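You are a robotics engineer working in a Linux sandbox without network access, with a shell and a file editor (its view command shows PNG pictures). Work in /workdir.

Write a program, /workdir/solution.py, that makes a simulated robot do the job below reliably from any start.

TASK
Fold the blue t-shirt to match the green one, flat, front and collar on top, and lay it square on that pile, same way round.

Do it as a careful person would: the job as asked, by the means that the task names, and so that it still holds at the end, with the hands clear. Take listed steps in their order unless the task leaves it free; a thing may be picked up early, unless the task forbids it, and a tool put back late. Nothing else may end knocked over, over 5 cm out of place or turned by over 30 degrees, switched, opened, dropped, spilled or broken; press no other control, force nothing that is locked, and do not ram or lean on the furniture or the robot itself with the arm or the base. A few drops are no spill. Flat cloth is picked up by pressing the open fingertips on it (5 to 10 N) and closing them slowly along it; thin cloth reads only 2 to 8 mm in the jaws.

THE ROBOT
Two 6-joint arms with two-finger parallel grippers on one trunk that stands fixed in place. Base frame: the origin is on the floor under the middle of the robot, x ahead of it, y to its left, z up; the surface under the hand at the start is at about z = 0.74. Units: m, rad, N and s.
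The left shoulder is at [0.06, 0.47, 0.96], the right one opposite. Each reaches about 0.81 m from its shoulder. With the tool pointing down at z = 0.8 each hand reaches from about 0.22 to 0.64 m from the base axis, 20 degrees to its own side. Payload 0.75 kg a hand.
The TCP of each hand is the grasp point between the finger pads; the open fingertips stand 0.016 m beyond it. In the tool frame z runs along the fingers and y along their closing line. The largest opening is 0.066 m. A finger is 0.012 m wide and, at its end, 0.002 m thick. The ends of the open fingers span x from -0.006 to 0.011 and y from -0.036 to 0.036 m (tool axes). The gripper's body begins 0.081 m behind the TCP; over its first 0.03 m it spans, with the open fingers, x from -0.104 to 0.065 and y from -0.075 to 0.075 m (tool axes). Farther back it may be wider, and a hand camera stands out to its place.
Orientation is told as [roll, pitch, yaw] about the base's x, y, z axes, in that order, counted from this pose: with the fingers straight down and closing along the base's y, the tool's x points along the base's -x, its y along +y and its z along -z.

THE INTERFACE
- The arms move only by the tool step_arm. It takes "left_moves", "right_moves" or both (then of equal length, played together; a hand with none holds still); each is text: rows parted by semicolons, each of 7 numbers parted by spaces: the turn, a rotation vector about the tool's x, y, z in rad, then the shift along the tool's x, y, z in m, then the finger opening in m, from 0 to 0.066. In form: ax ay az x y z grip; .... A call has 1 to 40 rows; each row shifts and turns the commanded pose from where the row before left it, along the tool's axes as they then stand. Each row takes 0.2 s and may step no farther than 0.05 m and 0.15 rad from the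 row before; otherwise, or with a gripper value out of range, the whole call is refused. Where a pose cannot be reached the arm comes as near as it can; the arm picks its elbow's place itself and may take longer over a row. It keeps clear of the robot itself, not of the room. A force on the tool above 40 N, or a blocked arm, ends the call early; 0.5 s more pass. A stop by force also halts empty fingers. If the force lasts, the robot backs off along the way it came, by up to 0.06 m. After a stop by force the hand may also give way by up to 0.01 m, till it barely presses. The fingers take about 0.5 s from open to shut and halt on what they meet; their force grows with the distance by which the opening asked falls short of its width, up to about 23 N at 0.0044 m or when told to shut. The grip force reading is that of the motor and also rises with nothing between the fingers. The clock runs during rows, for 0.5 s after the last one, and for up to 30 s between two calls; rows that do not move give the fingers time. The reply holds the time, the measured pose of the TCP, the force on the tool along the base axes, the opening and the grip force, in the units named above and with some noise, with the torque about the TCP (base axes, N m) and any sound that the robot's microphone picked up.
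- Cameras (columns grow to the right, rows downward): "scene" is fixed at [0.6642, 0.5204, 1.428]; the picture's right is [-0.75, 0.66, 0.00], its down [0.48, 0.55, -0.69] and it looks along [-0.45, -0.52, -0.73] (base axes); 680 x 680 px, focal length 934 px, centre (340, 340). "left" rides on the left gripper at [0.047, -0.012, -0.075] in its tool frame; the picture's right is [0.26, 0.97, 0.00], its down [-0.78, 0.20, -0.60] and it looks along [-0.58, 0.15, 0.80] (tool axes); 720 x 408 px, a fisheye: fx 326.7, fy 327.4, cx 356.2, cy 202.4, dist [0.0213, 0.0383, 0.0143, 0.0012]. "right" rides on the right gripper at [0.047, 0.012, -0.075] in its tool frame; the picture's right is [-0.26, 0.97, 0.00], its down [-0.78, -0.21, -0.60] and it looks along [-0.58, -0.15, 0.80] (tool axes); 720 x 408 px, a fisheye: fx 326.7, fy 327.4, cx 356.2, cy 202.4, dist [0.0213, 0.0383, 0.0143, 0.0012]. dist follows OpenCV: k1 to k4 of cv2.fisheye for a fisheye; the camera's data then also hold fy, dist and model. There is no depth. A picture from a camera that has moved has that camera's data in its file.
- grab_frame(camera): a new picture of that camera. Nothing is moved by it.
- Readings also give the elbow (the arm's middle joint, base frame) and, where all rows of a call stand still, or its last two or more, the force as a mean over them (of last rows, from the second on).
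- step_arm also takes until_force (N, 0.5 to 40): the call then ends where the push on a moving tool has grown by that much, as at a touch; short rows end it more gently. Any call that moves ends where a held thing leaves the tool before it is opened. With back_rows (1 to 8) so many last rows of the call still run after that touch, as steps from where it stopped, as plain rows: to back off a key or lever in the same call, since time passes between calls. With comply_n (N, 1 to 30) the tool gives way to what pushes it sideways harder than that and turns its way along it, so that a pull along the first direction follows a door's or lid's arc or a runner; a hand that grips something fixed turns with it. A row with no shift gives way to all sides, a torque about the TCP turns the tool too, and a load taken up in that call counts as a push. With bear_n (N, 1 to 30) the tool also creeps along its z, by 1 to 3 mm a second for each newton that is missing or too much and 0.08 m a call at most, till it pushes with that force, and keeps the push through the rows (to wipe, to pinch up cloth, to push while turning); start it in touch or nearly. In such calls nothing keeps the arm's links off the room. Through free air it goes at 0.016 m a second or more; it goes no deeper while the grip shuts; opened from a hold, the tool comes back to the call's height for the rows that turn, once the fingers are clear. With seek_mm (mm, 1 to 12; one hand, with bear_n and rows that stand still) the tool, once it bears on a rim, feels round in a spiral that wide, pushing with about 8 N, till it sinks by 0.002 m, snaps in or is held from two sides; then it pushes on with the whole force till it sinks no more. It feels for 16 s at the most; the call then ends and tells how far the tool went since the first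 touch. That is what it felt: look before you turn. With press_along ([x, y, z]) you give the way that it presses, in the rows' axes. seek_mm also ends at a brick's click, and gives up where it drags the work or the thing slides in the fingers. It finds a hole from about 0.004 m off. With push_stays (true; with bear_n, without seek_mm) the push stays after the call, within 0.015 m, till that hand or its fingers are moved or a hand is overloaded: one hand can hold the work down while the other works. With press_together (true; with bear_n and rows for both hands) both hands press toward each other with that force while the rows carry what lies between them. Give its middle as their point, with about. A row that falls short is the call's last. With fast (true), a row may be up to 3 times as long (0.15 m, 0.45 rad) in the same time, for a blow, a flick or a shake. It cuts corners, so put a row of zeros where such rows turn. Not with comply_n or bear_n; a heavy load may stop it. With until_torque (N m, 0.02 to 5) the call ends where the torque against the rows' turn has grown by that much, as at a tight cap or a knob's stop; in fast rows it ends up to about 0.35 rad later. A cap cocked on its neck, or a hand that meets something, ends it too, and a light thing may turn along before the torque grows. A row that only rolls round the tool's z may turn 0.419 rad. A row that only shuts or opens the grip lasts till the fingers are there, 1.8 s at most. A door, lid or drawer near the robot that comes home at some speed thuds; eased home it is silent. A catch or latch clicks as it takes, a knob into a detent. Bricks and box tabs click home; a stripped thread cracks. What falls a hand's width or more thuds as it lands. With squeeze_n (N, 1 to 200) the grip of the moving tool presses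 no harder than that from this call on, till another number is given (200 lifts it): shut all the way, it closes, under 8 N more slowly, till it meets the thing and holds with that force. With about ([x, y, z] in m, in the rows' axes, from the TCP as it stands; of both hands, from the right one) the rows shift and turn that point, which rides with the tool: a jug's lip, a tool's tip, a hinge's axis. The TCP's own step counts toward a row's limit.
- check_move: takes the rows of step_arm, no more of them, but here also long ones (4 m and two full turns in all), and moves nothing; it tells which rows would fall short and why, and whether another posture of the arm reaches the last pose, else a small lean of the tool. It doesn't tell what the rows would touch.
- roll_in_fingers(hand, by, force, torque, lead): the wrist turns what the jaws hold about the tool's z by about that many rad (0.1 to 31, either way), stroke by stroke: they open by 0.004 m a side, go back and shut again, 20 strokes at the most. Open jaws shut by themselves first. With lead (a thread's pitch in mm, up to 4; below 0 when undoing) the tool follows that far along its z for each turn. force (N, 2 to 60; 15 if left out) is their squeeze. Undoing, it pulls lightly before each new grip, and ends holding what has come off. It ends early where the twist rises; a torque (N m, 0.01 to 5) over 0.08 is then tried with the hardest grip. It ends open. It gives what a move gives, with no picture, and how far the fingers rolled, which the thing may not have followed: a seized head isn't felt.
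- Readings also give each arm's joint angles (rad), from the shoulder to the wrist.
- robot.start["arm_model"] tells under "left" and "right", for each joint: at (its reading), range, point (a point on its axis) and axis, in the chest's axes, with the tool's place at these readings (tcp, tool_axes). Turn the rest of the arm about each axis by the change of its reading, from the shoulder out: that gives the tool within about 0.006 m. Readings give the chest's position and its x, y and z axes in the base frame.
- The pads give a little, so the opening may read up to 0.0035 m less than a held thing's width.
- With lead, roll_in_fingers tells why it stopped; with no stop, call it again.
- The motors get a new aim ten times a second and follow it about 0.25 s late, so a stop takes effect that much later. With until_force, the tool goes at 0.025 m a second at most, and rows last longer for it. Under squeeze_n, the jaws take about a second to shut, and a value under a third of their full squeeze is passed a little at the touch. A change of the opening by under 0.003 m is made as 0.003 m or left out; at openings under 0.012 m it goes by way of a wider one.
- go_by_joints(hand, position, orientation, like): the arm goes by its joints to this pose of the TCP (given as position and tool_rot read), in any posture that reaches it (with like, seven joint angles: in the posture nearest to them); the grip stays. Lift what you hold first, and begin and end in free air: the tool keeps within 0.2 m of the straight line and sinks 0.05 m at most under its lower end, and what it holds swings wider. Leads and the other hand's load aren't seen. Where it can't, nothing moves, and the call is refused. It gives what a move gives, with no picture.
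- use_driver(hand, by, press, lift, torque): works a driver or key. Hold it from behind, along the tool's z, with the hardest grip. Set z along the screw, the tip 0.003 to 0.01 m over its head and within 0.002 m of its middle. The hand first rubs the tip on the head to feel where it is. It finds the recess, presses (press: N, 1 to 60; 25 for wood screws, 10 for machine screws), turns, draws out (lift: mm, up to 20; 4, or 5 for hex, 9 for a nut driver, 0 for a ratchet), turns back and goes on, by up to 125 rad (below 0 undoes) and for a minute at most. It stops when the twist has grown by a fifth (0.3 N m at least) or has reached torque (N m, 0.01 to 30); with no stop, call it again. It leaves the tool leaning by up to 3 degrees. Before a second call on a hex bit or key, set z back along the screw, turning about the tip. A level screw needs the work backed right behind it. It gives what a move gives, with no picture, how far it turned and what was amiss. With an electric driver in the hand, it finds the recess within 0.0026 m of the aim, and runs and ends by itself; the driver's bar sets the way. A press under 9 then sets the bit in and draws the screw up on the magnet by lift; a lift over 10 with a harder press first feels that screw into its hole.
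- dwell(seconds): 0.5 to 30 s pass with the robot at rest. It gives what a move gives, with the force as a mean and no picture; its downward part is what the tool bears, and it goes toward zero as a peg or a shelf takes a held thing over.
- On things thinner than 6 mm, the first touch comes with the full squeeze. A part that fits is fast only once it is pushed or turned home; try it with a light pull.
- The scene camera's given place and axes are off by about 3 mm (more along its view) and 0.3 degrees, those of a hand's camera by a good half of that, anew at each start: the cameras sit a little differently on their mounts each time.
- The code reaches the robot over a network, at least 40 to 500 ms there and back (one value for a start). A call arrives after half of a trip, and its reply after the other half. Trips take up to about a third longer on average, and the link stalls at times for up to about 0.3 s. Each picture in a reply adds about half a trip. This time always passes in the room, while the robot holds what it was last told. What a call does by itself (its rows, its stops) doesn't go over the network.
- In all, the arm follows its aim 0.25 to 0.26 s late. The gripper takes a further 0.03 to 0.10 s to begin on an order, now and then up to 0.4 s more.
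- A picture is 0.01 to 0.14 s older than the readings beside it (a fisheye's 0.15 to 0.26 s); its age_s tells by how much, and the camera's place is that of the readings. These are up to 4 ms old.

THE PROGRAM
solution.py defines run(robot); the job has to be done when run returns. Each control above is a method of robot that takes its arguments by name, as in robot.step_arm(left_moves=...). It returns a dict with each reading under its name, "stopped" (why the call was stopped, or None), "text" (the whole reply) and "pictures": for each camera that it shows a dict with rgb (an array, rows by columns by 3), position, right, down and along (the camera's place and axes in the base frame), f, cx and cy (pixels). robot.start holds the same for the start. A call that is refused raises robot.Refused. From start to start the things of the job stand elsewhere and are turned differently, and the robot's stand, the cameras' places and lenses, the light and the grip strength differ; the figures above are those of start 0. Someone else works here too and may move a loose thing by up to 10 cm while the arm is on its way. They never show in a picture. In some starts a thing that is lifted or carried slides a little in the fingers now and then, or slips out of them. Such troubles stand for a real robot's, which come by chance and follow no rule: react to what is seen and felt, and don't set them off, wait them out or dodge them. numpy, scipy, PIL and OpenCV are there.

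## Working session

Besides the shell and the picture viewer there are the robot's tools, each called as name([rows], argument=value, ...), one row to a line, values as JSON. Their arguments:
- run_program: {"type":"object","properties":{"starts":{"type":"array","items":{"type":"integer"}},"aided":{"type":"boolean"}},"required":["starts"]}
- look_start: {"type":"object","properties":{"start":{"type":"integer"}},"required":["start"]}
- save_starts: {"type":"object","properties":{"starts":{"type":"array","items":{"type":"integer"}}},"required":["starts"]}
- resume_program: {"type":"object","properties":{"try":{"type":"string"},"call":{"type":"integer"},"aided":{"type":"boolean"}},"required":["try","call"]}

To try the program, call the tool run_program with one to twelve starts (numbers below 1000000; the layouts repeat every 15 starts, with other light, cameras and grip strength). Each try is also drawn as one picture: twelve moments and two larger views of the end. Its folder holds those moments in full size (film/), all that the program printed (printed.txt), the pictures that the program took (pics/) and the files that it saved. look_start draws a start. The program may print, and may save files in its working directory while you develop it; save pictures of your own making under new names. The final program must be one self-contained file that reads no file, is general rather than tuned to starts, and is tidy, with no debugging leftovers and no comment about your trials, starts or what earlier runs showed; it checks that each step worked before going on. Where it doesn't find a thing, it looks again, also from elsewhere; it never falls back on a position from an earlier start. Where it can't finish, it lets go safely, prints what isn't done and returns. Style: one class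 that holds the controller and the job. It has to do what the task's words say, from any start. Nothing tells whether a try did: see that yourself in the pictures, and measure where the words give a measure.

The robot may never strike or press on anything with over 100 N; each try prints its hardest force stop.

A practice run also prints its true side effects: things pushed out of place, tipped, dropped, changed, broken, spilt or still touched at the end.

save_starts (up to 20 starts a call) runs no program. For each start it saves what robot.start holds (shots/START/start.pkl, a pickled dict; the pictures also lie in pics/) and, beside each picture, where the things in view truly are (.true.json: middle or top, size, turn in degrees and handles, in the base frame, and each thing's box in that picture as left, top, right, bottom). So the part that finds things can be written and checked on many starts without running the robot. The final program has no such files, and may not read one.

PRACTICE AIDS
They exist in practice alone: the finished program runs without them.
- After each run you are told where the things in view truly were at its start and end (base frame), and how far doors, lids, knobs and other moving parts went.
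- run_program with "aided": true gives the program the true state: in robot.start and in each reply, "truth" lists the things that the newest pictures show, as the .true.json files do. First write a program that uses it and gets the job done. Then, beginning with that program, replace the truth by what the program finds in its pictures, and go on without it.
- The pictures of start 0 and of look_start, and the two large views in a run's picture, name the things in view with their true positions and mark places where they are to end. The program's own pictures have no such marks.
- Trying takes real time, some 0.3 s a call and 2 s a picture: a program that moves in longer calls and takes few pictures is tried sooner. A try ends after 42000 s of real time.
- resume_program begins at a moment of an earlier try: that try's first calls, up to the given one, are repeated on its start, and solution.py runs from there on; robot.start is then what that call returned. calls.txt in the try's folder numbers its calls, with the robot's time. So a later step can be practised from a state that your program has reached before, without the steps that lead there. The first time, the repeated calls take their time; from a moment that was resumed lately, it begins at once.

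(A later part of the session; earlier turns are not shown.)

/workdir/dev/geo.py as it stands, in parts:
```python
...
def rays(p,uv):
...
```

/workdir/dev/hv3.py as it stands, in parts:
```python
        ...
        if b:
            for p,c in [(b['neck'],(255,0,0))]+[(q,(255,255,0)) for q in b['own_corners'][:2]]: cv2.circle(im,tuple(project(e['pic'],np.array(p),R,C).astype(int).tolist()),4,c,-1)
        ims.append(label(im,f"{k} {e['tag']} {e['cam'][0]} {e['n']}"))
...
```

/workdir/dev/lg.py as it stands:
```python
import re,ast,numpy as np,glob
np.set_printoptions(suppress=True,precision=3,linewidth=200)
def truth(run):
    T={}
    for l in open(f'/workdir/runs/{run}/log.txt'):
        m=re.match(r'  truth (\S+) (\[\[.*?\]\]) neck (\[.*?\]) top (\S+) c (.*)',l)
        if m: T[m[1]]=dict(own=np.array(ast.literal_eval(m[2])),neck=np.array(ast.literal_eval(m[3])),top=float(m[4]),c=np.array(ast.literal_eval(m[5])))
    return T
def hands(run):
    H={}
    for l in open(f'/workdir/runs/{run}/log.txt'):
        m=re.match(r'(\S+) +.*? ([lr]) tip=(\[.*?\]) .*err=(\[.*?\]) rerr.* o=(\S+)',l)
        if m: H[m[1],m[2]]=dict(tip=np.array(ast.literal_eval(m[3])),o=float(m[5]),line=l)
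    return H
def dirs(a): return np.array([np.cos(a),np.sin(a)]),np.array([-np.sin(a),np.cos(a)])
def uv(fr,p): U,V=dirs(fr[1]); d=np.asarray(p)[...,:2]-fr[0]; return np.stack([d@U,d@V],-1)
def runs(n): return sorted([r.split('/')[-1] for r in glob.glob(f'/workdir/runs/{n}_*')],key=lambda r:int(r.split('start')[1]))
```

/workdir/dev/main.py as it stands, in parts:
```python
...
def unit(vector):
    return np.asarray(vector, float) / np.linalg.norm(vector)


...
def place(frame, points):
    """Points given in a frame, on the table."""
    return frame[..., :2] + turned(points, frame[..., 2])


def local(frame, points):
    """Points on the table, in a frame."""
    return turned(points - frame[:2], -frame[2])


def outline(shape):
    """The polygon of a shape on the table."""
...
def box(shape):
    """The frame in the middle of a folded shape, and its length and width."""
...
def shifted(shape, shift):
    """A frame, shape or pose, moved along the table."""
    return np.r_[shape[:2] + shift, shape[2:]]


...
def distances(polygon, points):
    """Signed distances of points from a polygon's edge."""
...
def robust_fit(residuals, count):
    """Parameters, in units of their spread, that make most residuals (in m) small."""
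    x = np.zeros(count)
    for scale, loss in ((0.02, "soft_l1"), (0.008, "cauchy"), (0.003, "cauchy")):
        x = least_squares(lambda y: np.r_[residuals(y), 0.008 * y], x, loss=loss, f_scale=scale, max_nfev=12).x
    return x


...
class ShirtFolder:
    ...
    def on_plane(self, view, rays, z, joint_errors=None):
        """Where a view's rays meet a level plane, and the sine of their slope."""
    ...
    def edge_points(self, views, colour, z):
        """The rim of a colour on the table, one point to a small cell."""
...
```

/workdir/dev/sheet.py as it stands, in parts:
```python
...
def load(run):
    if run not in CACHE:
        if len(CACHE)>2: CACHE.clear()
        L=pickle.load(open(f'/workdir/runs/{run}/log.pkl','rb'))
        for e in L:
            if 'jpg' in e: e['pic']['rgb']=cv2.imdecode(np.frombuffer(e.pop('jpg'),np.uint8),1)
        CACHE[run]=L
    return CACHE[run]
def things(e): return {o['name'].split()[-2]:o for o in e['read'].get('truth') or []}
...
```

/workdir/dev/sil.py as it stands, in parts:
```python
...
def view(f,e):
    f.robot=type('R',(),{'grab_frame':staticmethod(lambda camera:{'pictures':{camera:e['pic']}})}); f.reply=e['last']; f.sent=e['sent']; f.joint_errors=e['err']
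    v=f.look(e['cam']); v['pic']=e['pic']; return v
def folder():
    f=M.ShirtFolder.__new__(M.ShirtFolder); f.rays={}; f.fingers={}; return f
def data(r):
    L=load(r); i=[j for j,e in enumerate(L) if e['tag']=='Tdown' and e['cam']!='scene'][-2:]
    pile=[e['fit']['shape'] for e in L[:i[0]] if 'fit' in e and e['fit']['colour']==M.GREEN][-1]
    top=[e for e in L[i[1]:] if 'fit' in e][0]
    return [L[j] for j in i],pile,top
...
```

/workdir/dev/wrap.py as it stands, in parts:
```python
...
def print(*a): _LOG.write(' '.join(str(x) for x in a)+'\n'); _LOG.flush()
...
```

View /tmp/a.png

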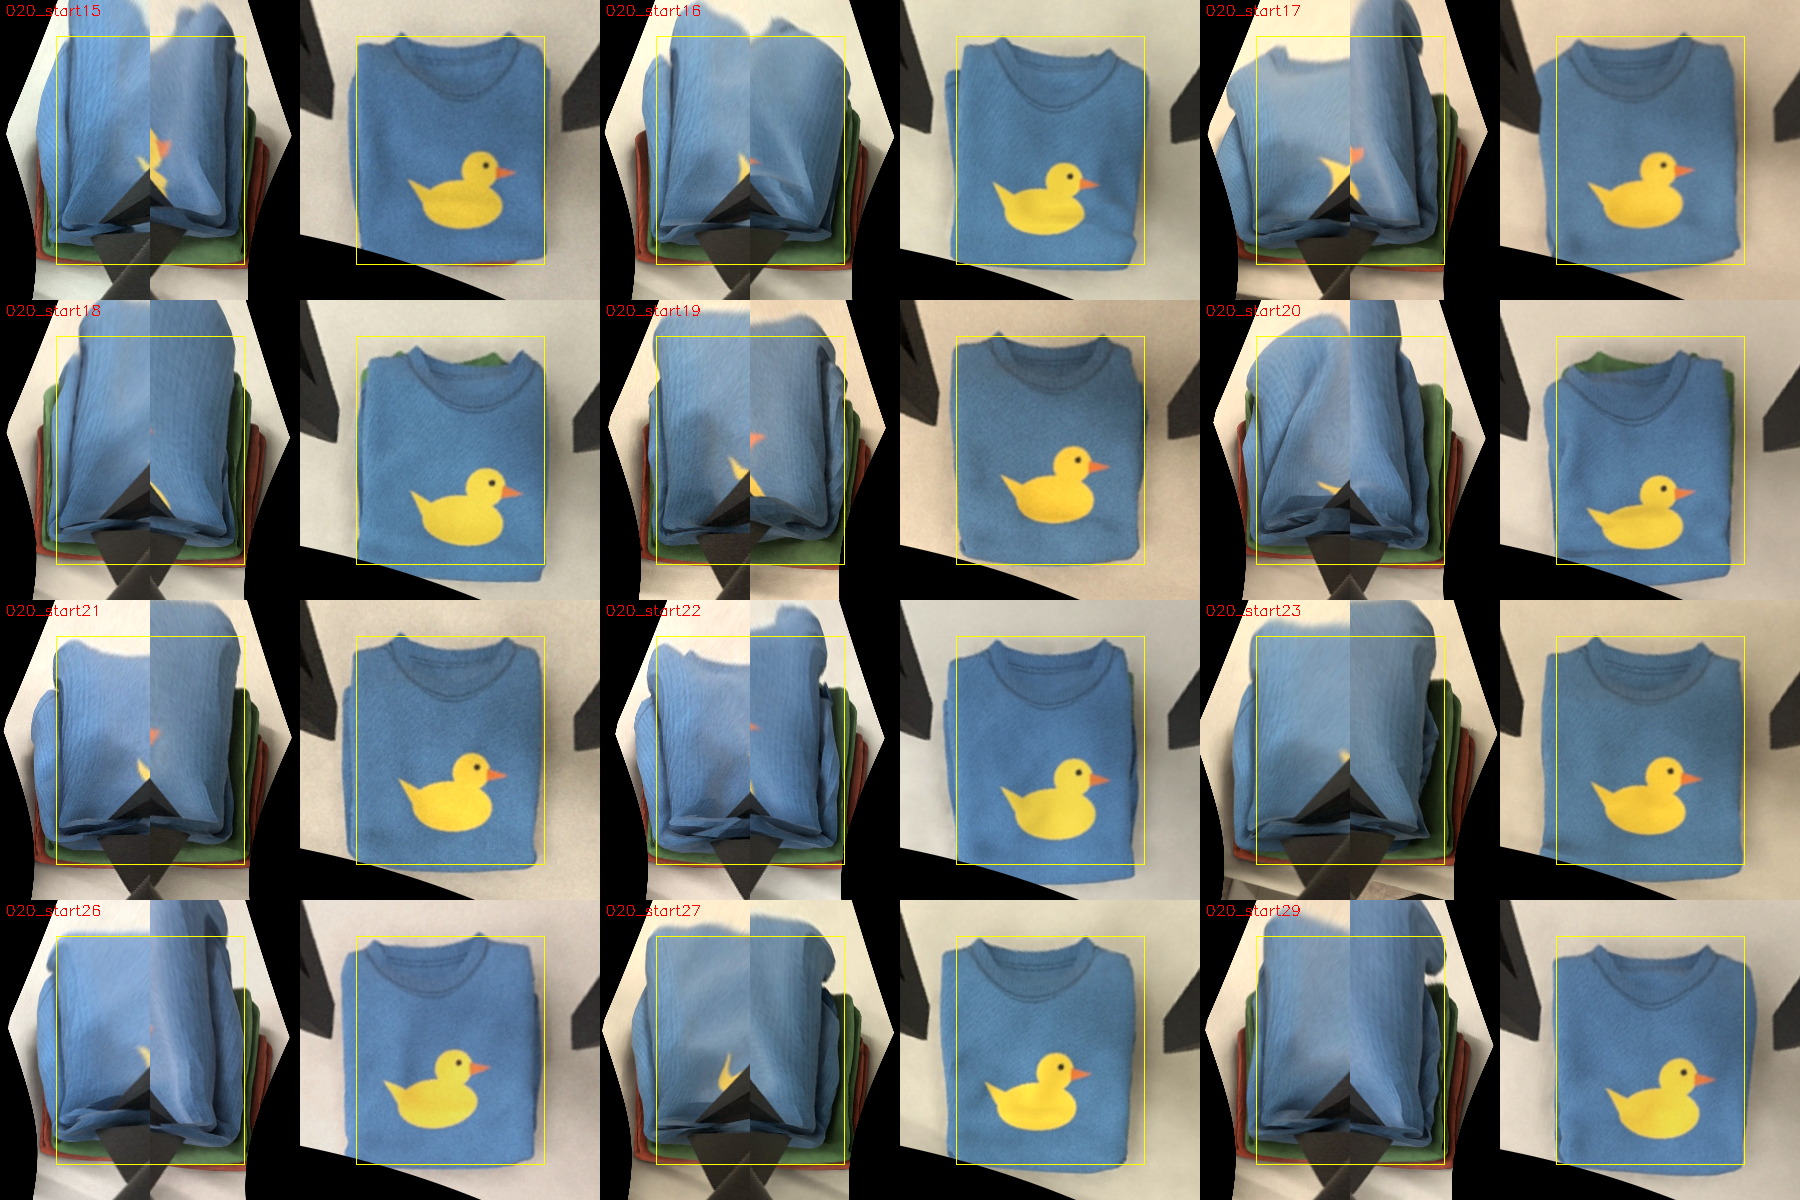

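```bash
cd /workdir/dev; export PYTHONPATH=.:$PYTHONPATH; cat > sil2.py <<'E'
from sil import *
US=np.arange(-0.07,0.0951,0.015)
def prof(f,v,fr,z,colour,s,pts=None):
    lab=v['labels']; m=cv2.morphologyEx((lab==colour).astype(np.uint8),cv2.MORPH_OPEN,np.ones((5,5)))>0 if pts is None else pts
    spots,slope=f.on_plane(v,f.rays[v['camera']][m],z); q=M.local(fr,spots); q=q[np.abs(q[:,1])<0.17]
    return np.array([ (s*q[np.abs(q[:,0]-u)<0.004,1]).max() if (np.abs(q[:,0]-u)<0.004).any() else np.nan for u in US])*1000
D=[]
for n in sys.argv[1:]:
    for r in runs(n):
        E,pile,top=data(r); fr,size=M.box(pile); f=folder(); V=[view(f,e) for e in E]
        b=[prof(f,v,fr,0.787,M.BLUE,s) for v,s in zip(V,(1,-1))]; g=[prof(f,v,fr,0.770,M.GREEN,s) for v,s in zip(V,(1,-1))]
        red=[]
        for v,s in zip(V,(1,-1)):
            im=cv2.GaussianBlur(v['pic']['rgb'],(0,0),1).astype(float)+1; m=cv2.morphologyEx(((im[...,0]>1.7*im[...,1])&(im[...,0]>1.9*im[...,2])&(im[...,0]>20)).astype(np.uint8),cv2.MORPH_OPEN,np.ones((5,5)))>0
            red.append(prof(f,v,fr,0.745,0,s,m))
        T=things(top); tf=np.r_[T['green']['centre'][:2],np.radians(T['green']['yaw']+90)]; vt=view(f,top); sh=top['fit']['shape']
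        pts=f.edge_points([vt],M.BLUE,0.783); nk=M.place(sh,(0.436,0)); pts=pts[np.linalg.norm(pts-nk,axis=1)<0.065]
        x=M.robust_fit(lambda x:M.distances(M.outline(sh),pts-0.02*x),2); off=nk+0.02*x-np.array(T['blue']['neck'][:2]); tf2=M.shifted(tf,off)
        fin=[prof(f,vt,tf2,0.790,M.BLUE,s) for s in (1,-1)]; fin0=[prof(f,vt,fr,0.790,M.BLUE,s) for s in (1,-1)]
        D.append(dict(r=r,b=np.array(b),g=np.array(g),red=np.array(red),fin=np.array(fin),fin0=np.array(fin0),neck=M.local(tf,np.array(T['blue']['neck'][:2]))*1000,pe=np.r_[M.local(tf,fr[:2])*1000,np.degrees(fr[2]-tf[2])],cor=M.local(tf,np.array(T['blue']['corners'])[:,:2])*1000,own=M.local(tf,np.array(T['blue']['own_corners'])[:,:2])*1000))
pickle.dump(D,open('/tmp/sil.pkl','wb'))
np.set_printoptions(precision=0,suppress=True,linewidth=250)
for d in D:
    print(d['r'],'neck',d['neck'],'pile err',d['pe'])
    print('   b  ',d['b'][0],d['b'][1]); print('   fin',d['fin'][0],d['fin'][1]); print('   red',d['red'][0],d['red'][1])
E
python3 sil2.py 018 020
```

```text
018_start0 neck [120. -12.] pile err [11. -0. -2.]
   b   [130. 138. 145. 151. 150. 143. 119. 110. 111. 109. 108. 107.] [ 93.  97. 100.  98. 108. 109. 113. 111. 107.  88.  97. 100.]
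   fin [105. 105. 104. 107. 111. 115. 118. 120. 121. 102. 101.  97.] [ 93.  96.  98.  99. 101. 103. 104. 105. 107. 108. 109. 109.]
   red [84. nan nan nan nan nan nan nan nan nan nan nan] [82. 81. 84. 86. 88. 91. 94. 96. 97. 99. 99. 87.]
018_start1 neck [107.   6.] pile err [-5. -3.  1.]
   b   [100. 105. 108. 113. 120. 119. 115. 104. 100. 100.  98.  90.] [92. 91. 88. 91. 88. 86. 86. 86. 85. 81. 77. 71.]
   fin [ 89.  94.  97. 101. 104. 106. 108. 105.  97.  95.  95.  93.] [90. 89. 90. 92. 90. 89. 88. 86. 87. 87. 84. 66.]
   red [72. 76. 79. 84. 88. 87. 88. 89. 87. nan nan nan] [71. 74. 77. 81. 83. 85. 87. 88. 90. 91. 88. nan]
018_start2 neck [112. -21.] pile err [ 8. -3.  0.]
   b   [ 99. 111. 117. 123. 128. 126. 132. 138. 134. 127. 110.  91.] [ 95. 100. 102. 105. 104. 104. 103. 104. 103.  99. 108. 108.]
   fin [ 98. 101. 105. 106. 108. 114. 119. 120. 123. 129. 131. 111.] [ 95.  97.  99. 101. 100. 103. 105. 108. 110. 111. 109. 106.]
   red [75. 78. 79. 78. nan nan nan nan nan nan nan nan] [72. 75. 78. 81. 85. 89. 91. 92. 94. 95. 96. 85.]
018_start3 neck [106. -13.] pile err [  4. -10.   0.]
   b   [ 97.  99. 102. 102. 102. 102. 101. 106. 105.  99.  91.  84.] [100. 104. 104. 106. 108. 110. 112. 111. 110. 109. 105. 100.]
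   fin [ 95.  95.  96.  97.  99. 100. 101. 101. 103. 100.  89.  87.] [ 97.  99. 101. 103. 105. 106. 109. 112. 111. 109.  99.  93.]
   red [83. 82. 81. 80. 80. 79. 79. 79. 78. 78. 77. nan] [71. 74. 78. 82. 87. 90. 92. 94. 96. 97. 98. 93.]
018_start5 neck [107.   9.] pile err [ 2. -7.  1.]
   b   [112. 116. 121. 125. 125. 124. 122. 117. 103.  98.  99.  88.] [90. 91. 89. 88. 87. 89. 91. 93. 90. 85. 83. 89.]
   fin [ 98. 103. 106. 111. 113. 113. 112. 111. 107. 102.  95.  93.] [93. 92. 92. 92. 92. 93. 93. 94. 95. 95. 93. 90.]
   red [78. nan nan nan nan nan nan nan nan nan nan nan] [75. 78. 79. 82. 84. 87. 89. 90. 91. 92. 91. nan]
018_start6 neck [99. 12.] pile err [2. 2. 1.]
   b   [ 89.  91.  91.  91.  93.  97.  96.  95.  95. 101. 103.  93.] [97. 97. 97. 95. 95. 95. 95. 93. 89. 85. 79. 75.]
   fin [ 80.  83.  86.  89.  91.  93.  96.  98.  98.  99. 100.  87.] [95. 94. 94. 95. 96. 95. 94. 93. 91. 77. 73. 69.]
   red [83. 84. 83. 83. 83. 83. 82. 83. 83. 82. 82. 73.] [77. 80. 83. 84. 87. 90. 92. 94. 95. 97. 97. 89.]
018_start7 neck [127.  40.] pile err [ 1.  6. -1.]
   b   [123. 130. 135. 140. 144. 142. 135. 139. 133. 116. 100.  79.] [ 81.  88.  93.  97.  98.  99.  99. 102. 100.  99.  95.  73.]
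   fin [114. 112. 109. 112. 114. 114. 115. 116. 117. 118. 117. 116.] [ 91. 101. 107. 109. 108. 107. 105. 103. 102. 100. 100.  95.]
   red [79. nan nan nan nan nan nan nan nan nan nan nan] [ 85.  85.  87.  90.  93.  95.  97.  99. 100. 102.  98.  86.]
018_start9 neck [101.  29.] pile err [ 8. -2.  1.]
   b   [ 94.  96.  96.  97. 100. 102. 106. 105. 104. 103. 101.  98.] [ 87.  89.  90.  90.  90.  93.  98.  98.  98. 100.  99.  94.]
   fin [ 99. 101. 103. 105. 106. 107. 107. 107. 107. 107. 100.  99.] [85. 85. 85. 85. 86. 85. 87. 88. 91. 93. 91. 76.]
   red [72. 70. 69. 68. 68. nan nan nan nan nan nan nan] [ nan  nan  75.  79.  83.  88.  93.  98. 103. 107. 102.  nan]
018_start10 neck [113.  -6.] pile err [ 3. -6.  0.]
   b   [87. 87. 85. 87. 89. 92. 90. 87. 85. 85. 82. 82.] [ 96.  98. 101. 102. 103. 104. 105. 106. 106. 104. 103.  96.]
   fin [82. 83. 82. 82. 83. 83. 85. 86. 87. 88. 88. 89.] [ 95.  95.  96.  98. 100. 103. 105. 106. 109. 110. 103.  97.]
   red [78. 81. 82. 81. 81. 80. 80. 79. 79. 79. 79. nan] [ nan  72.  75.  79.  83.  88.  93.  98. 104. 104.  94.  nan]
018_start11 neck [114.   4.] pile err [  9. -10.   0.]
   b   [88. 87. 88. 96. 98. 96. 94. 87. 90. 93. 93. 82.] [78. 79. 78. 74. 72. 71. 68. 65. 67. 67. 69. 72.]
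   fin [86. 88. 91. 93. 95. 97. 96. 95. 95. 95. 95. 94.] [84. 83. 82. 83. 83. 82. 82. 81. 81. 80. 80. 76.]
   red [nan nan 70. 74. 77. 76. 76. 75. 75. 75. 75. nan] [nan nan 68. 72. 76. 80. 85. 90. 96. 97. 96. 84.]
018_start13 neck [96. 24.] pile err [ 3. -1.  1.]
   b   [ 97.  98. 100. 103. 104. 105. 104. 103. 105. 103.  91.  92.] [93. 95. 95. 96. 95. 92. 91. 91. 89. 86. 83. 79.]
   fin [ 92.  94.  98. 101. 103. 105. 106. 107. 107. 104. 101.  95.] [88. 91. 91. 89. 89. 89. 88. 86. 83. 81. 79. 65.]
   red [80. 78. 77. 76. 76. 75. 74. 71. nan nan nan nan] [ nan  72.  75.  79.  84.  88.  94.  99. 101. 103. 103.  92.]
018_start14 neck [110.  22.] pile err [-1.  0.  1.]
   b   [ 98. 101. 108. 116. 121. 126. 130. 129.  98. 105. 109. 107.] [102. 103. 103. 105. 108. 111. 114. 115. 117. 114.  95.  77.]
   fin [ 93.  96.  99. 102. 104. 106. 109. 111. 117. 112. 108. 106.] [101.  99. 100. 101. 103. 104. 105. 106. 107. 106.  86.  81.]
   red [80. 79. 77. 76. 76. nan nan nan nan nan nan nan] [ 74.  77.  80.  84.  88.  93.  95.  97.  99. 100. 100.  nan]
020_start15 neck [108.  -5.] pile err [ 4. -1.  2.]
   b   [100. 101. 106. 109. 111. 113. 114. 112. 110. 106. 100.  94.] [88. 90. 91. 92. 91. 91. 93. 95. 96. 97. 95. 93.]
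   fin [86. 90. 92. 94. 96. 97. 98. 98. 98. 97. 92. 91.] [101. 100.  98. 100.  99. 100. 101. 100. 100. 101. 100.  95.]
   red [86. 86. 85. 84. 83. 82. 81. 81. nan nan nan nan] [72. 76. 80. 85. 89. 91. 93. 95. 97. 98. 97. 84.]
020_start16 neck [99. -5.] pile err [0. 4. 1.]
   b   [100. 101. 101. 100. 101. 102. 104. 107. 107. 106. 104.  94.] [73. 78. 82. 85. 88. 90. 92. 95. 96. 99. 97. 88.]
   fin [ 93.  93.  93.  93.  96.  98. 100. 102. 104. 105. 103.  87.] [87. 88. 89. 91. 92. 94. 96. 97. 97. 97. 96. 78.]
   red [83. 82. 81. 81. 81. 81. 81. 82. 82. 82. 82. 82.] [76. 80. 83. 85. 87. 89. 91. 92. 93. 94. 92. nan]
020_start17 neck [105.  20.] pile err [ 6. -3.  1.]
   b   [117. 121. 125. 130. 135. 132. 125. 117. 122. 123. 115.  91.] [87. 87. 86. 87. 88. 86. 86. 85. 82. 77. 71. 67.]
   fin [101. 102. 103. 106. 108. 110. 112. 112. 111. 117. 116.  99.] [88. 87. 86. 86. 86. 86. 85. 84. 83. 82. 81. 76.]
   red [84. nan nan nan nan nan nan nan nan nan nan nan] [nan 72. 76. 81. 86. 92. 94. 95. 97. 98. 97. 86.]
020_start18 neck [ 88. -19.] pile err [-2. -7.  1.]
   b   [103. 101.  99.  99.  99. 100.  99. 100.  96.  90.  89.  78.] [85. 82. 78. 78. 78. 76. 78. 79. 81. 83. 82. 83.]
   fin [87. 88. 89. 90. 91. 91. 91. 90. 87. 87. 80. 68.] [ 98.  99. 100. 100. 100. 100.  99.  99.  97.  96.  94.  80.]
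   red [85. 87. 86. 85. 84. 83. 82. 82. 81. 81. 80. 80.] [71. 74. 77. 79. 82. 85. 88. 90. 91. 93. 94. 95.]
020_start19 neck [107.  -0.] pile err [-3. -4.  1.]
   b   [ 99.  98.  97.  98. 103. 102. 101. 100. 101.  96.  90.  95.] [88. 92. 96. 96. 98. 98. 97. 94. 92. 96. 91. 83.]
   fin [90. 91. 91. 93. 94. 95. 97. 99. 99. 99. 98. 97.] [88. 89. 89. 93. 94. 95. 96. 98. 95. 92. 85. 81.]
   red [85. 84. 83. 82. 81. 80. 79. 79. 79. 79. 78. 78.] [ nan  nan  nan  nan  81.  87.  93.  99. 105. 106. 100.  nan]
020_start20 neck [83. 23.] pile err [-0. -4.  2.]
   b   [101. 101. 102. 104. 107. 108. 104.  99.  97. 103. 101.  93.] [79. 76. 78. 79. 75. 73. 73. 73. 70. 68. 63. 55.]
   fin [ 93.  94.  97.  99. 100. 100. 104. 105. 106. 102.  85. -15.] [82. 83. 82. 82. 82. 81. 82. 81. 81. 77. 73. 69.]
   red [75. 77. 80. 83. 86. 86. 85. 85. 85. 85. 85. 86.] [69. 72. 77. 79. 82. 84. 86. 88. 90. 91. 92. 87.]
020_start21 neck [105.  -3.] pile err [ 1. -1.  1.]
   b   [110. 112. 115. 116. 117. 117. 119. 118. 112.  95.  97.  96.] [82. 83. 82. 79. 78. 79. 81. 82. 83. 84. 84. 87.]
   fin [102. 102. 104. 106. 106. 106. 106. 106. 107. 103.  98.  97.] [88. 89. 90. 91. 92. 92. 92. 92. 91. 90. 89. 87.]
   red [87. 85. 84. 84. nan nan nan nan nan nan nan nan] [73. 77. 81. 84. 87. 89. 92. 93. 94. 96. 97. 87.]
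020_start22 neck [100.   1.] pile err [-7.  3.  2.]
   b   [101. 104. 107. 111. 114. 115. 116. 115. 109. 102. 103.  99.] [87. 87. 88. 89. 90. 86. 84. 81. 82. 77. 72. 75.]
   fin [ 92.  96.  98. 100. 102. 103. 105. 106. 106. 102. 102.  91.] [87. 89. 90. 89. 88. 87. 86. 83. 82. 81. 79. 74.]
   red [75. 77. 81. 83. 81. 80. nan nan nan nan nan nan] [ nan  nan  75.  80.  85.  91.  96.  98.  99. 100. 101.  92.]
020_start23 neck [100.   4.] pile err [3. 5. 1.]
   b   [117. 117. 116. 117. 118. 118. 116. 113. 110. 103.  99. 100.] [74. 70. 71. 78. 81. 85. 88. 83. 76. 78. 80. 84.]
   fin [103. 104. 104. 105. 107. 108. 108. 108. 108. 106. 105. 104.] [93. 91. 91. 91. 91. 92. 93. 93. 92. 89. 88. 85.]
   red [nan nan nan nan nan nan nan nan nan nan nan nan] [ 78.  82.  86.  90.  93.  95.  98. 100. 101. 103. 104. 101.]
020_start26 neck [107.  25.] pile err [ 7. -2.  1.]
   b   [100. 105. 107. 111. 112. 113. 113. 113. 112. 108. 101. 102.] [91. 93. 93. 92. 92. 94. 92. 89. 85. 80. 79. 78.]
   fin [105. 106. 106. 106. 108. 108. 109. 110. 110. 111. 111. 107.] [85. 84. 86. 88. 89. 88. 87. 86. 85. 81. 80. 77.]
   red [77. 76. 74. 73. nan nan nan nan nan nan nan nan] [ nan  74.  79.  84.  89.  95.  99. 101. 102. 104. 105.  96.]
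020_start27 neck [103.  18.] pile err [16.  0.  1.]
   b   [106. 108. 112. 113. 115. 118. 118. 117. 112. 105. 104. 104.] [80. 83. 86. 89. 88. 88. 89. 87. 84. 71. 82. 82.]
   fin [100. 101. 102. 104. 106. 108. 109. 109. 109. 109. 108. 107.] [80. 80. 80. 81. 82. 83. 84. 84. 85. 83. 82. 77.]
   red [83. 82. 81. 81. 81. 81. nan nan nan nan nan nan] [nan 78. 82. 87. 91. 93. 94. 96. 97. 98. 97. nan]
020_start29 neck [95. -2.] pile err [-4. -4.  2.]
   b   [103. 104. 104. 103. 100.  98.  97.  96.  98.  93.  90.  86.] [83. 84. 89. 88. 89. 91. 88. 87. 82. 76. 88. 94.]
   fin [90. 91. 91. 91. 91. 93. 94. 95. 96. 95. 96. 91.] [100. 100. 101. 102. 103. 105. 106. 107. 106. 104. 101.  91.]
   red [86. 85. 83. 83. 82. 82. 81. 81. 80. 80. 80. 79.] [78. 79. 80. 83. 86. 89. 91. 93. 95. 97. 98. 94.]
```

```bash
cd /workdir/dev; export PYTHONPATH=.:$PYTHONPATH; cat > sil3.py <<'E'
import pickle,numpy as np
np.set_printoptions(precision=2,suppress=True,linewidth=200)
D=pickle.load(open('/tmp/sil.pkl','rb')); US=np.arange(-0.07,0.0951,0.015)*1000
mid=lambda k:np.array([(d[k][0]-d[k][1])/2 for d in D]); b,fin,fin0=mid('b'),mid('fin'),mid('fin0')
neck=np.array([d['neck'][1] for d in D]); pe=np.array([d['pe'] for d in D])
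cor=np.array([d['cor'] for d in D]); far=np.array([c[np.argsort(c[:,0])[2:],1].mean() for c in cor]); near=np.array([c[np.argsort(c[:,0])[:2],1].mean() for c in cor])
def reg(X,y,t):
    X=np.c_[X,np.ones(len(y))]; p=np.linalg.lstsq(X,y,rcond=None)[0]; print(t,'mean %.1f sd %.1f -> %.1f'%(y.mean(),y.std(),(X@p-y).std()*np.sqrt(len(y)/(len(y)-X.shape[1]))),p)
print('b mean',b.mean(0),'\n sd',b.std(0)); print('fin mean',fin.mean(0),'\n sd',fin.std(0))
for name,y in dict(neck=neck,far=far,near=near,finfar=fin[:,8:11].mean(1),finnear=fin[:,:3].mean(1),fin0far=fin0[:,8:11].mean(1),fin0near=fin0[:,:3].mean(1),finall=fin[:,:11].mean(1)).items():
    reg(b[:,9:].mean(1),y,name+' |far'); reg(np.c_[b[:,:4].mean(1),b[:,4:8].mean(1),b[:,8:].mean(1)],y,name+' |3')
print(np.c_[neck,far,near,fin[:,8:11].mean(1),fin[:,:3].mean(1),b[:,9:].mean(1),b[:,:3].mean(1)].round())
E
python3 sil3.py
```

```text
b mean [ 7.71  8.21  8.93  9.94 10.69 10.62  9.48  8.77  7.86  7.65  6.29  4.58] 
 sd [7.29 7.6  7.82 8.06 7.97 7.58 7.19 7.01 7.59 7.47 7.33 7.14]
fin mean [1.93 2.37 2.68 3.17 3.86 4.4  4.86 5.1  5.32 5.26 5.51 4.14] 
 sd [ 5.55  4.96  5.08  5.47  5.79  6.01  6.23  6.44  6.41  7.04  7.06 11.67]
neck |far mean 6.3 sd 15.7 -> 14.4 [ 1.15 -0.83]
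neck |3 mean 6.3 sd 15.7 -> 15.3 [-0.38 -0.04  1.38  0.94]
far |far mean 9.5 sd 8.6 -> 6.9 [0.84 4.34]
far |3 mean 9.5 sd 8.6 -> 5.8 [-0.92  0.73  0.86  4.63]
near |far mean 2.7 sd 7.2 -> 7.4 [0.21 1.44]
near |3 mean 2.7 sd 7.2 -> 5.4 [ 1.03 -0.56  0.13 -1.49]
finfar |far mean 5.4 sd 6.6 -> 4.0 [0.82 0.29]
finfar |3 mean 5.4 sd 6.6 -> 3.6 [-0.32  0.17  0.93  0.29]
finnear |far mean 2.3 sd 5.0 -> 4.3 [ 0.45 -0.48]
finnear |3 mean 2.3 sd 5.0 -> 4.0 [ 0.2   0.02  0.36 -1.97]
fin0far |far mean 5.9 sd 6.0 -> 3.7 [0.74 1.33]
fin0far |3 mean 5.9 sd 6.0 -> 3.3 [-0.33  0.24  0.8   1.1 ]
fin0near |far mean 3.9 sd 4.5 -> 3.5 [0.46 1.1 ]
fin0near |3 mean 3.9 sd 4.5 -> 3.4 [ 0.14  0.    0.41 -0.01]
finall |far mean 4.0 sd 5.5 -> 3.6 [ 0.66 -0.05]
finall |3 mean 4.0 sd 5.5 -> 3.5 [-0.06  0.17  0.61 -1.06]
[[-12.  -6.  13.  -0.   5.   7.  20.]
 [  6.  16.  -6.   5.   2.  10.   7.]
 [-21.  15.   0.   9.   2.   2.   5.]
 [-13.  -3.   2.  -4.  -2.  -7.  -2.]
 [  9.  -1.   1.   4.   5.   5.  13.]
 [ 12.  16.  -7.   9.  -5.  10.  -3.]
 [ 40.  23.  21.   9.   6.   5.  21.]
 [ 29.   7.   3.   6.   8.   2.   3.]
 [ -6.   4.  -5. -10.  -6.  -9.  -6.]
 [  4.  14.  -3.   7.   3.  10.   5.]
 [ 24.  15.  -0.  12.   3.   6.   2.]
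 [ 22.  16. -11.   6.  -2.   6.   0.]
 [ -5.   2.  -3.  -2.  -5.   3.   6.]
 [ -5.  -4.  10.   4.   2.   3.  11.]
 [ 20.  24.   2.  16.   8.  19.  17.]
 [-19.  -3.  -1.  -5.  -6.   1.  10.]
 [ -0.   9.   2.   4.   1.   2.   3.]
 [ 23.  18.   5.  11.   6.  18.  12.]
 [ -3.   7.   8.   6.   7.   5.  15.]
 [  1.  16.   1.  11.   3.  13.   8.]
 [  4.   9.   8.   8.   6.  10.  22.]
 [ 25.  15.  12.  15.  11.  12.   6.]
 [ 18.  18.  12.  13.  10.  13.  13.]
 [ -2.   2.   2.  -4.  -5.   2.   9.]]
```

```bash
cd /workdir/dev; export PYTHONPATH=.:$PYTHONPATH; cat > stage2.py <<'E'
import re,ast,sys,numpy as np
from lg import runs
import main as M
np.set_printoptions(precision=1,suppress=True,linewidth=220)
rows=[]
for n in sys.argv[1:]:
  for r in runs(n):
    L=open(f'/workdir/runs/{r}/log.txt').read().split('\n'); prev=''; o=[]; tips={}; op={}; F={}; cuts=None
    for l in L:
        m=re.match(r'FIT [LR] blue .*cuts=(\[.*?\])',l)
        if m: cuts=np.array(eval(m[1].replace('nan','np.nan')))
        m=re.match(r'  (T\w+) .* ([lr]) tip=(\[.*?\]) .*F=(\[.*?\]) o=(\S+)',l)
        if m: prev=m[1]; tips[m[2]]=np.array(ast.literal_eval(m[3])); op[m[2]]=float(m[5]); F[m[2]]=ast.literal_eval(m[4])
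        m=re.match(r'  truth T (\[\[.*?\]\]) neck (\[.*?\]) top (\S+) c (.*)',l)
        if m and len(tips)==2 and prev in('Tpress','Tshut','Theld'):
            own,neck,c=(np.array(ast.literal_eval(m[i])) for i in(1,2,4)); a,b=tips['l'],tips['r']; e=(a-b)/np.linalg.norm(a-b); mid=(a+b)/2
            d=neck-mid; d=M.unit(d-(d@e)*e)
            if prev=='Tpress': o=[]
            q=lambda p:np.array([(p-mid)@d,(p-mid)@e])*1000
            hl,hr=sorted(own[:2],key=lambda p:-p@e)
            o.append(dict(n=q(neck),hl=q(hl),hr=q(hr),c=np.array([q(p) for p in c]),o=np.array([op['l'],op['r']])*1000,z=np.array([a[2],b[2]])*1000-740,F=np.array([F['l'][2],F['r'][2]]),w=np.linalg.norm(a-b)*1000)); prev=''
    P,S,H=o[0],o[1],o[2]; c=P['c'][np.argsort(P['c'][:,0])[:2]]; c=c[np.argsort(-c[:,1])]
    dn=H['n']-P['n']; dc=dn[0]+np.array([-1,1])*dn[1]*0.31; dh=np.array([H['hl'][0]-P['hl'][0],H['hr'][0]-P['hr'][0]]); dhv=(H['hl'][1]+H['hr'][1]-P['hl'][1]-P['hr'][1])/2; dh2=dh.mean()+np.array([-1,1])*dhv*0.33
    print(r[:3],r[9:].rjust(2),'asym hem %+3.0f sh %+3.0f'%((cuts[1]-cuts[4])/2,(cuts[2]-cuts[5])/2),'| press n %+3.0f h %+3.0f'%(P['n'][1],(P['hl'][1]+P['hr'][1])/2),'edge u',c[:,0].round(),'v',c[:,1].round(),'| hang n %+3.0f h %+3.0f'%(H['n'][1],(H['hl'][1]+H['hr'][1])/2),'dc',dc.round(),'dh',dh.round(),dh2.round(),'o',S['o'],H['o'],'z',P['z'].round(),'F',P['F'].round())
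    rows.append(np.c_[dc,dh,dh2,S['o'],H['o'],c[:,0],P['z'],P['F'],c[:,1]*[1,-1]-P['w']/2])
X=np.vstack(rows); np.set_printoptions(precision=2); print('dc dh dh2 oS oH edge z F inset'); print(X.mean(0),X.std(0)); print(np.corrcoef(X.T))
E
python3 stage2.py 018 020
```

```text
018  0 asym hem  -8 sh  -5 | press n  +8 h -13 edge u [-5. -1.] v [ 94. -87.] | hang n -13 h  -1 dc [20.  7.] dh [1. 1.] [-3.  5.] o [7.7 3.2] [7.  3.2] z [13.  7.] F [17.  6.]
018  1 asym hem  -6 sh  -6 | press n +10 h  +2 edge u [-7. -2.] v [ 85. -82.] | hang n  -4 h  -1 dc [16.  7.] dh [ -4. -10.] [-6. -8.] o [5.5 6.5] [5.5 6.3] z [ 6. 13.] F [7. 8.]
018  2 asym hem  -2 sh  +0 | press n  +2 h -20 edge u [-2.  7.] v [ 78. -82.] | hang n -16 h  +8 dc [15.  3.] dh [  2. -12.] [-14.   4.] o [2.6 5.9] [2.2 5.6] z [11. 14.] F [10. 10.]
018  3 asym hem  -4 sh  +2 | press n  -1 h -12 edge u [7. 8.] v [ 90. -81.] | hang n  +2 h -10 dc [4. 6.] dh [-12.  -2.] [-8. -6.] o [6.2 5.8] [4.6 5.5] z [ 8. 17.] F [11.  7.]
018  5 asym hem  -4 sh  +2 | press n +27 h +53 edge u [-11.  -2.] v [ 84. -79.] | hang n +11 h +27 dc [17.  6.] dh [0. 1.] [ 9. -8.] o [5.8 5.5] [5.5 5.2] z [10. 13.] F [9. 9.]
018  6 asym hem  -7 sh  +3 | press n +11 h -14 edge u [-8. -2.] v [ 75. -85.] | hang n +19 h -13 dc [4. 9.] dh [-6. -9.] [-8. -7.] o [5.6 5.9] [5.6 5.9] z [ 9. 12.] F [ 9. 10.]
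018  7 asym hem  -4 sh  +8 | press n +21 h -10 edge u [-19. -10.] v [ 99. -72.] | hang n +31 h -12 dc [25. 31.] dh [  3. -16.] [-6. -7.] o [6.7 2.2] [6.3 2.2] z [13.  7.] F [14.  7.]
018  9 asym hem -14 sh +14 | press n  +1 h  -2 edge u [8. 1.] v [ 82. -86.] | hang n  +7 h -10 dc [5. 8.] dh [-12.  -4.] [ -5. -11.] o [6.4 6.2] [5.9 5.9] z [13. 10.] F [14.  8.]
018 10 asym hem  +1 sh  -4 | press n  -5 h  +4 edge u [4. 0.] v [ 80. -87.] | hang n  +3 h -11 dc [2. 6.] dh [-4. -3.] [ 1. -8.] o [5.1 6. ] [4.3 5.4] z [ 5. 12.] F [10.  7.]
018 11 asym hem  +2 sh  -7 | press n +30 h +25 edge u [-3. 11.] v [ 86. -67.] | hang n  -1 h  -6 dc [11. -7.] dh [-19.  -4.] [ -2. -22.] o [6.1 7.2] [6.1 6.5] z [10. 15.] F [3. 8.]
018 13 asym hem  +6 sh  +8 | press n  +1 h -19 edge u [-5. -3.] v [ 76. -87.] | hang n  +4 h -10 dc [5. 7.] dh [-8. 17.] [2. 8.] o [5.6 6. ] [5.4 5.6] z [ 9. 14.] F [12. 11.]
018 14 asym hem  -6 sh  +6 | press n +11 h  +8 edge u [-9.  0.] v [ 83. -88.] | hang n  +5 h  +9 dc [17. 13.] dh [-5. -6.] [-6. -5.] o [5.8 6.4] [5.2 6.1] z [15. 14.] F [14.  8.]
020 15 asym hem  -6 sh  -5 | press n -16 h -17 edge u [ -2. -10.] v [ 80. -92.] | hang n -17 h  -5 dc [12. 12.] dh [ 4. -1.] [-2.  5.] o [5.  5.8] [4.3 5.5] z [12. 13.] F [13.  8.]
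020 16 asym hem  -3 sh  +7 | press n -24 h -43 edge u [ -9. -20.] v [ 85. -90.] | hang n -22 h -21 dc [17. 18.] dh [2. 1.] [-6.  9.] o [4.4 6.7] [4.1 5.9] z [ 9. 10.] F [8. 5.]
020 17 asym hem  -6 sh  -3 | press n  -2 h  -5 edge u [3. 1.] v [ 81. -88.] | hang n  -6 h  -2 dc [8. 6.] dh [ -4. -10.] [-8. -6.] o [7.2 5.3] [6.7 4.6] z [11. 14.] F [10. 10.]
020 18 asym hem  -8 sh  -6 | press n  -5 h  -4 edge u [ 3. -1.] v [ 86. -85.] | hang n  -0 h  +4 dc [3. 6.] dh [-4. -5.] [-7. -2.] o [5.5 6.6] [5.1 6.2] z [11. 19.] F [13. 11.]
020 19 asym hem -10 sh  -2 | press n -23 h -33 edge u [ -6. -15.] v [ 81. -78.] | hang n  -9 h -17 dc [17. 25.] dh [11. 11.] [ 6. 16.] o [6.7 6.1] [4.1 5.9] z [11. 13.] F [12.  6.]
020 20 asym hem  -3 sh  -6 | press n  -1 h -13 edge u [ 0. -7.] v [ 82. -78.] | hang n +18 h -10 dc [-1. 11.] dh [-8.  9.] [-0.  1.] o [8.8 7. ] [7.8 6.5] z [13. 18.] F [10. 12.]
020 21 asym hem  -2 sh  -4 | press n  +1 h  +2 edge u [-8. -7.] v [ 87. -85.] | hang n  -8 h  +8 dc [13.  7.] dh [ 8. -6.] [-1.  3.] o [6.5 5.7] [6.1 5.3] z [ 9. 11.] F [8. 9.]
020 22 asym hem  -2 sh -10 | press n  -6 h  -9 edge u [-16. -14.] v [ 78. -83.] | hang n -16 h  -4 dc [21. 15.] dh [ 8. -1.] [2. 5.] o [8.2 6.1] [7.1 5.8] z [11. 12.] F [9. 9.]
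020 23 asym hem  +2 sh  -1 | press n -16 h -32 edge u [-1. -7.] v [ 87. -93.] | hang n -15 h -18 dc [5. 6.] dh [-2.  2.] [-5.  5.] o [6.4 6.7] [6.  6.4] z [14.  8.] F [16.  6.]
020 26 asym hem  -8 sh  +4 | press n +18 h  -1 edge u [ 4. 12.] v [ 85. -82.] | hang n +28 h  +1 dc [-4.  3.] dh [-14.  -4.] [-10.  -9.] o [6.  4.8] [6.  4.3] z [11. 17.] F [12.  7.]
020 27 asym hem  -6 sh  +8 | press n  -6 h -27 edge u [5. 2.] v [ 87. -86.] | hang n  +1 h  -8 dc [1. 6.] dh [-10.  -9.] [-16.  -3.] o [6. 5.] [5.5 4.7] z [11. 10.] F [10.  6.]
020 29 asym hem -20 sh  +1 | press n +16 h +18 edge u [-11.  -6.] v [ 91. -80.] | hang n  +6 h  +0 dc [16. 10.] dh [7. 7.] [12.  1.] o [5.6 5.3] [5.3 4.7] z [12. 13.] F [11. 10.]
dc dh dh2 oS oH edge z F inset
[ 9.83 -2.57 -2.57  5.9   5.44 -3.18 11.73  9.53 22.62] [7.54 7.53 7.37 1.17 1.09 7.37 2.92 2.71 6.28]
[[ 1.    0.36  0.39 -0.17 -0.19 -0.78 -0.15 -0.04 -0.21]
 [ 0.36  1.    0.49  0.14  0.04 -0.46  0.15  0.13 -0.01]
 [ 0.39  0.49  1.    0.11  0.09 -0.56 -0.08 -0.11  0.13]
 [-0.17  0.14  0.11  1.    0.93 -0.06  0.33  0.24  0.47]
 [-0.19  0.04  0.09  0.93  1.   -0.08  0.34  0.15  0.42]
 [-0.78 -0.46 -0.56 -0.06 -0.08  1.    0.2   0.05  0.1 ]
 [-0.15  0.15 -0.08  0.33  0.34  0.2   1.    0.29  0.2 ]
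 [-0.04  0.13 -0.11  0.24  0.15  0.05  0.29  1.   -0.02]
 [-0.21 -0.01  0.13  0.47  0.42  0.1   0.2  -0.02  1.  ]]
```

```bash
cd /workdir/dev; export PYTHONPATH=.:$PYTHONPATH; python3 un.py 021
```

```text
30 size 234x193 (body 185) edges far -8 near +12 L +0 R +4 | turn +2.7 fill 0.89 out 5 | neck u 95 v +1 off-middle +2 | mid [-23.  -1.] cam [3. 3.]
31 size 240x196 (body 182) edges far +4 near +8 L -8 R +16 | turn -5.7 fill 0.87 out 11 | neck u 101 v -36 off-middle -24 | mid [-20.  -9.] cam [-3.  4.]
32 size 243x190 (body 183) edges far +0 near +14 L +10 R -8 | turn -1.2 fill 0.91 out 5 | neck u 100 v -6 off-middle -15 | mid [-26.  11.] cam [7. 2.]
33 size 242x203 (body 188) edges far -2 near +14 L +0 R +14 | turn -3.3 fill 0.90 out 6 | neck u 97 v -21 off-middle -15 | mid [-22.  -4.] cam [-1. -2.]
34 size 237x207 (body 192) edges far -2 near +10 L -8 R +26 | turn -6.6 fill 0.88 out 7 | neck u 99 v -27 off-middle -11 | mid [-17. -13.] cam [-12.  -6.]
35 size 230x195 (body 186) edges far -2 near +4 L +4 R +2 | turn +3.1 fill 0.90 out 5 | neck u 100 v +14 off-middle +12 | mid [-18.   2.] cam [-1. -1.]
37 size 236x189 (body 179) edges far +0 near +6 L -4 R +4 | turn +3.4 fill 0.91 out 4 | neck u 106 v -11 off-middle -6 | mid [-17.  -2.] cam [-9.  1.]
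38 size 238x203 (body 194) edges far -4 near +12 L +8 R +6 | turn -0.0 fill 0.90 out 5 | neck u 101 v +5 off-middle +4 | mid [-22.   3.] cam [-0.  0.]
39 size 232x197 (body 184) edges far +8 near -6 L -4 R +12 | turn -2.2 fill 0.90 out 11 | neck u 115 v +2 off-middle +9 | mid [-11.  -4.] cam [ 2. -0.]
40 size 238x199 (body 192) edges far -4 near +12 L +8 R +2 | turn -0.0 fill 0.92 out 5 | neck u 101 v +2 off-middle -2 | mid [-25.   1.] cam [-4. -1.]
43 size 235x198 (body 181) edges far +12 near -6 L +10 R -2 | turn +6.8 fill 0.86 out 7 | neck u 108 v +41 off-middle +35 | mid [-12.  10.] cam [-1.  0.]
44 size 236x201 (body 191) edges far +0 near +6 L +10 R +2 | turn +2.0 fill 0.90 out 4 | neck u 100 v +20 off-middle +17 | mid [-17.   3.] cam [-2.  3.]
```

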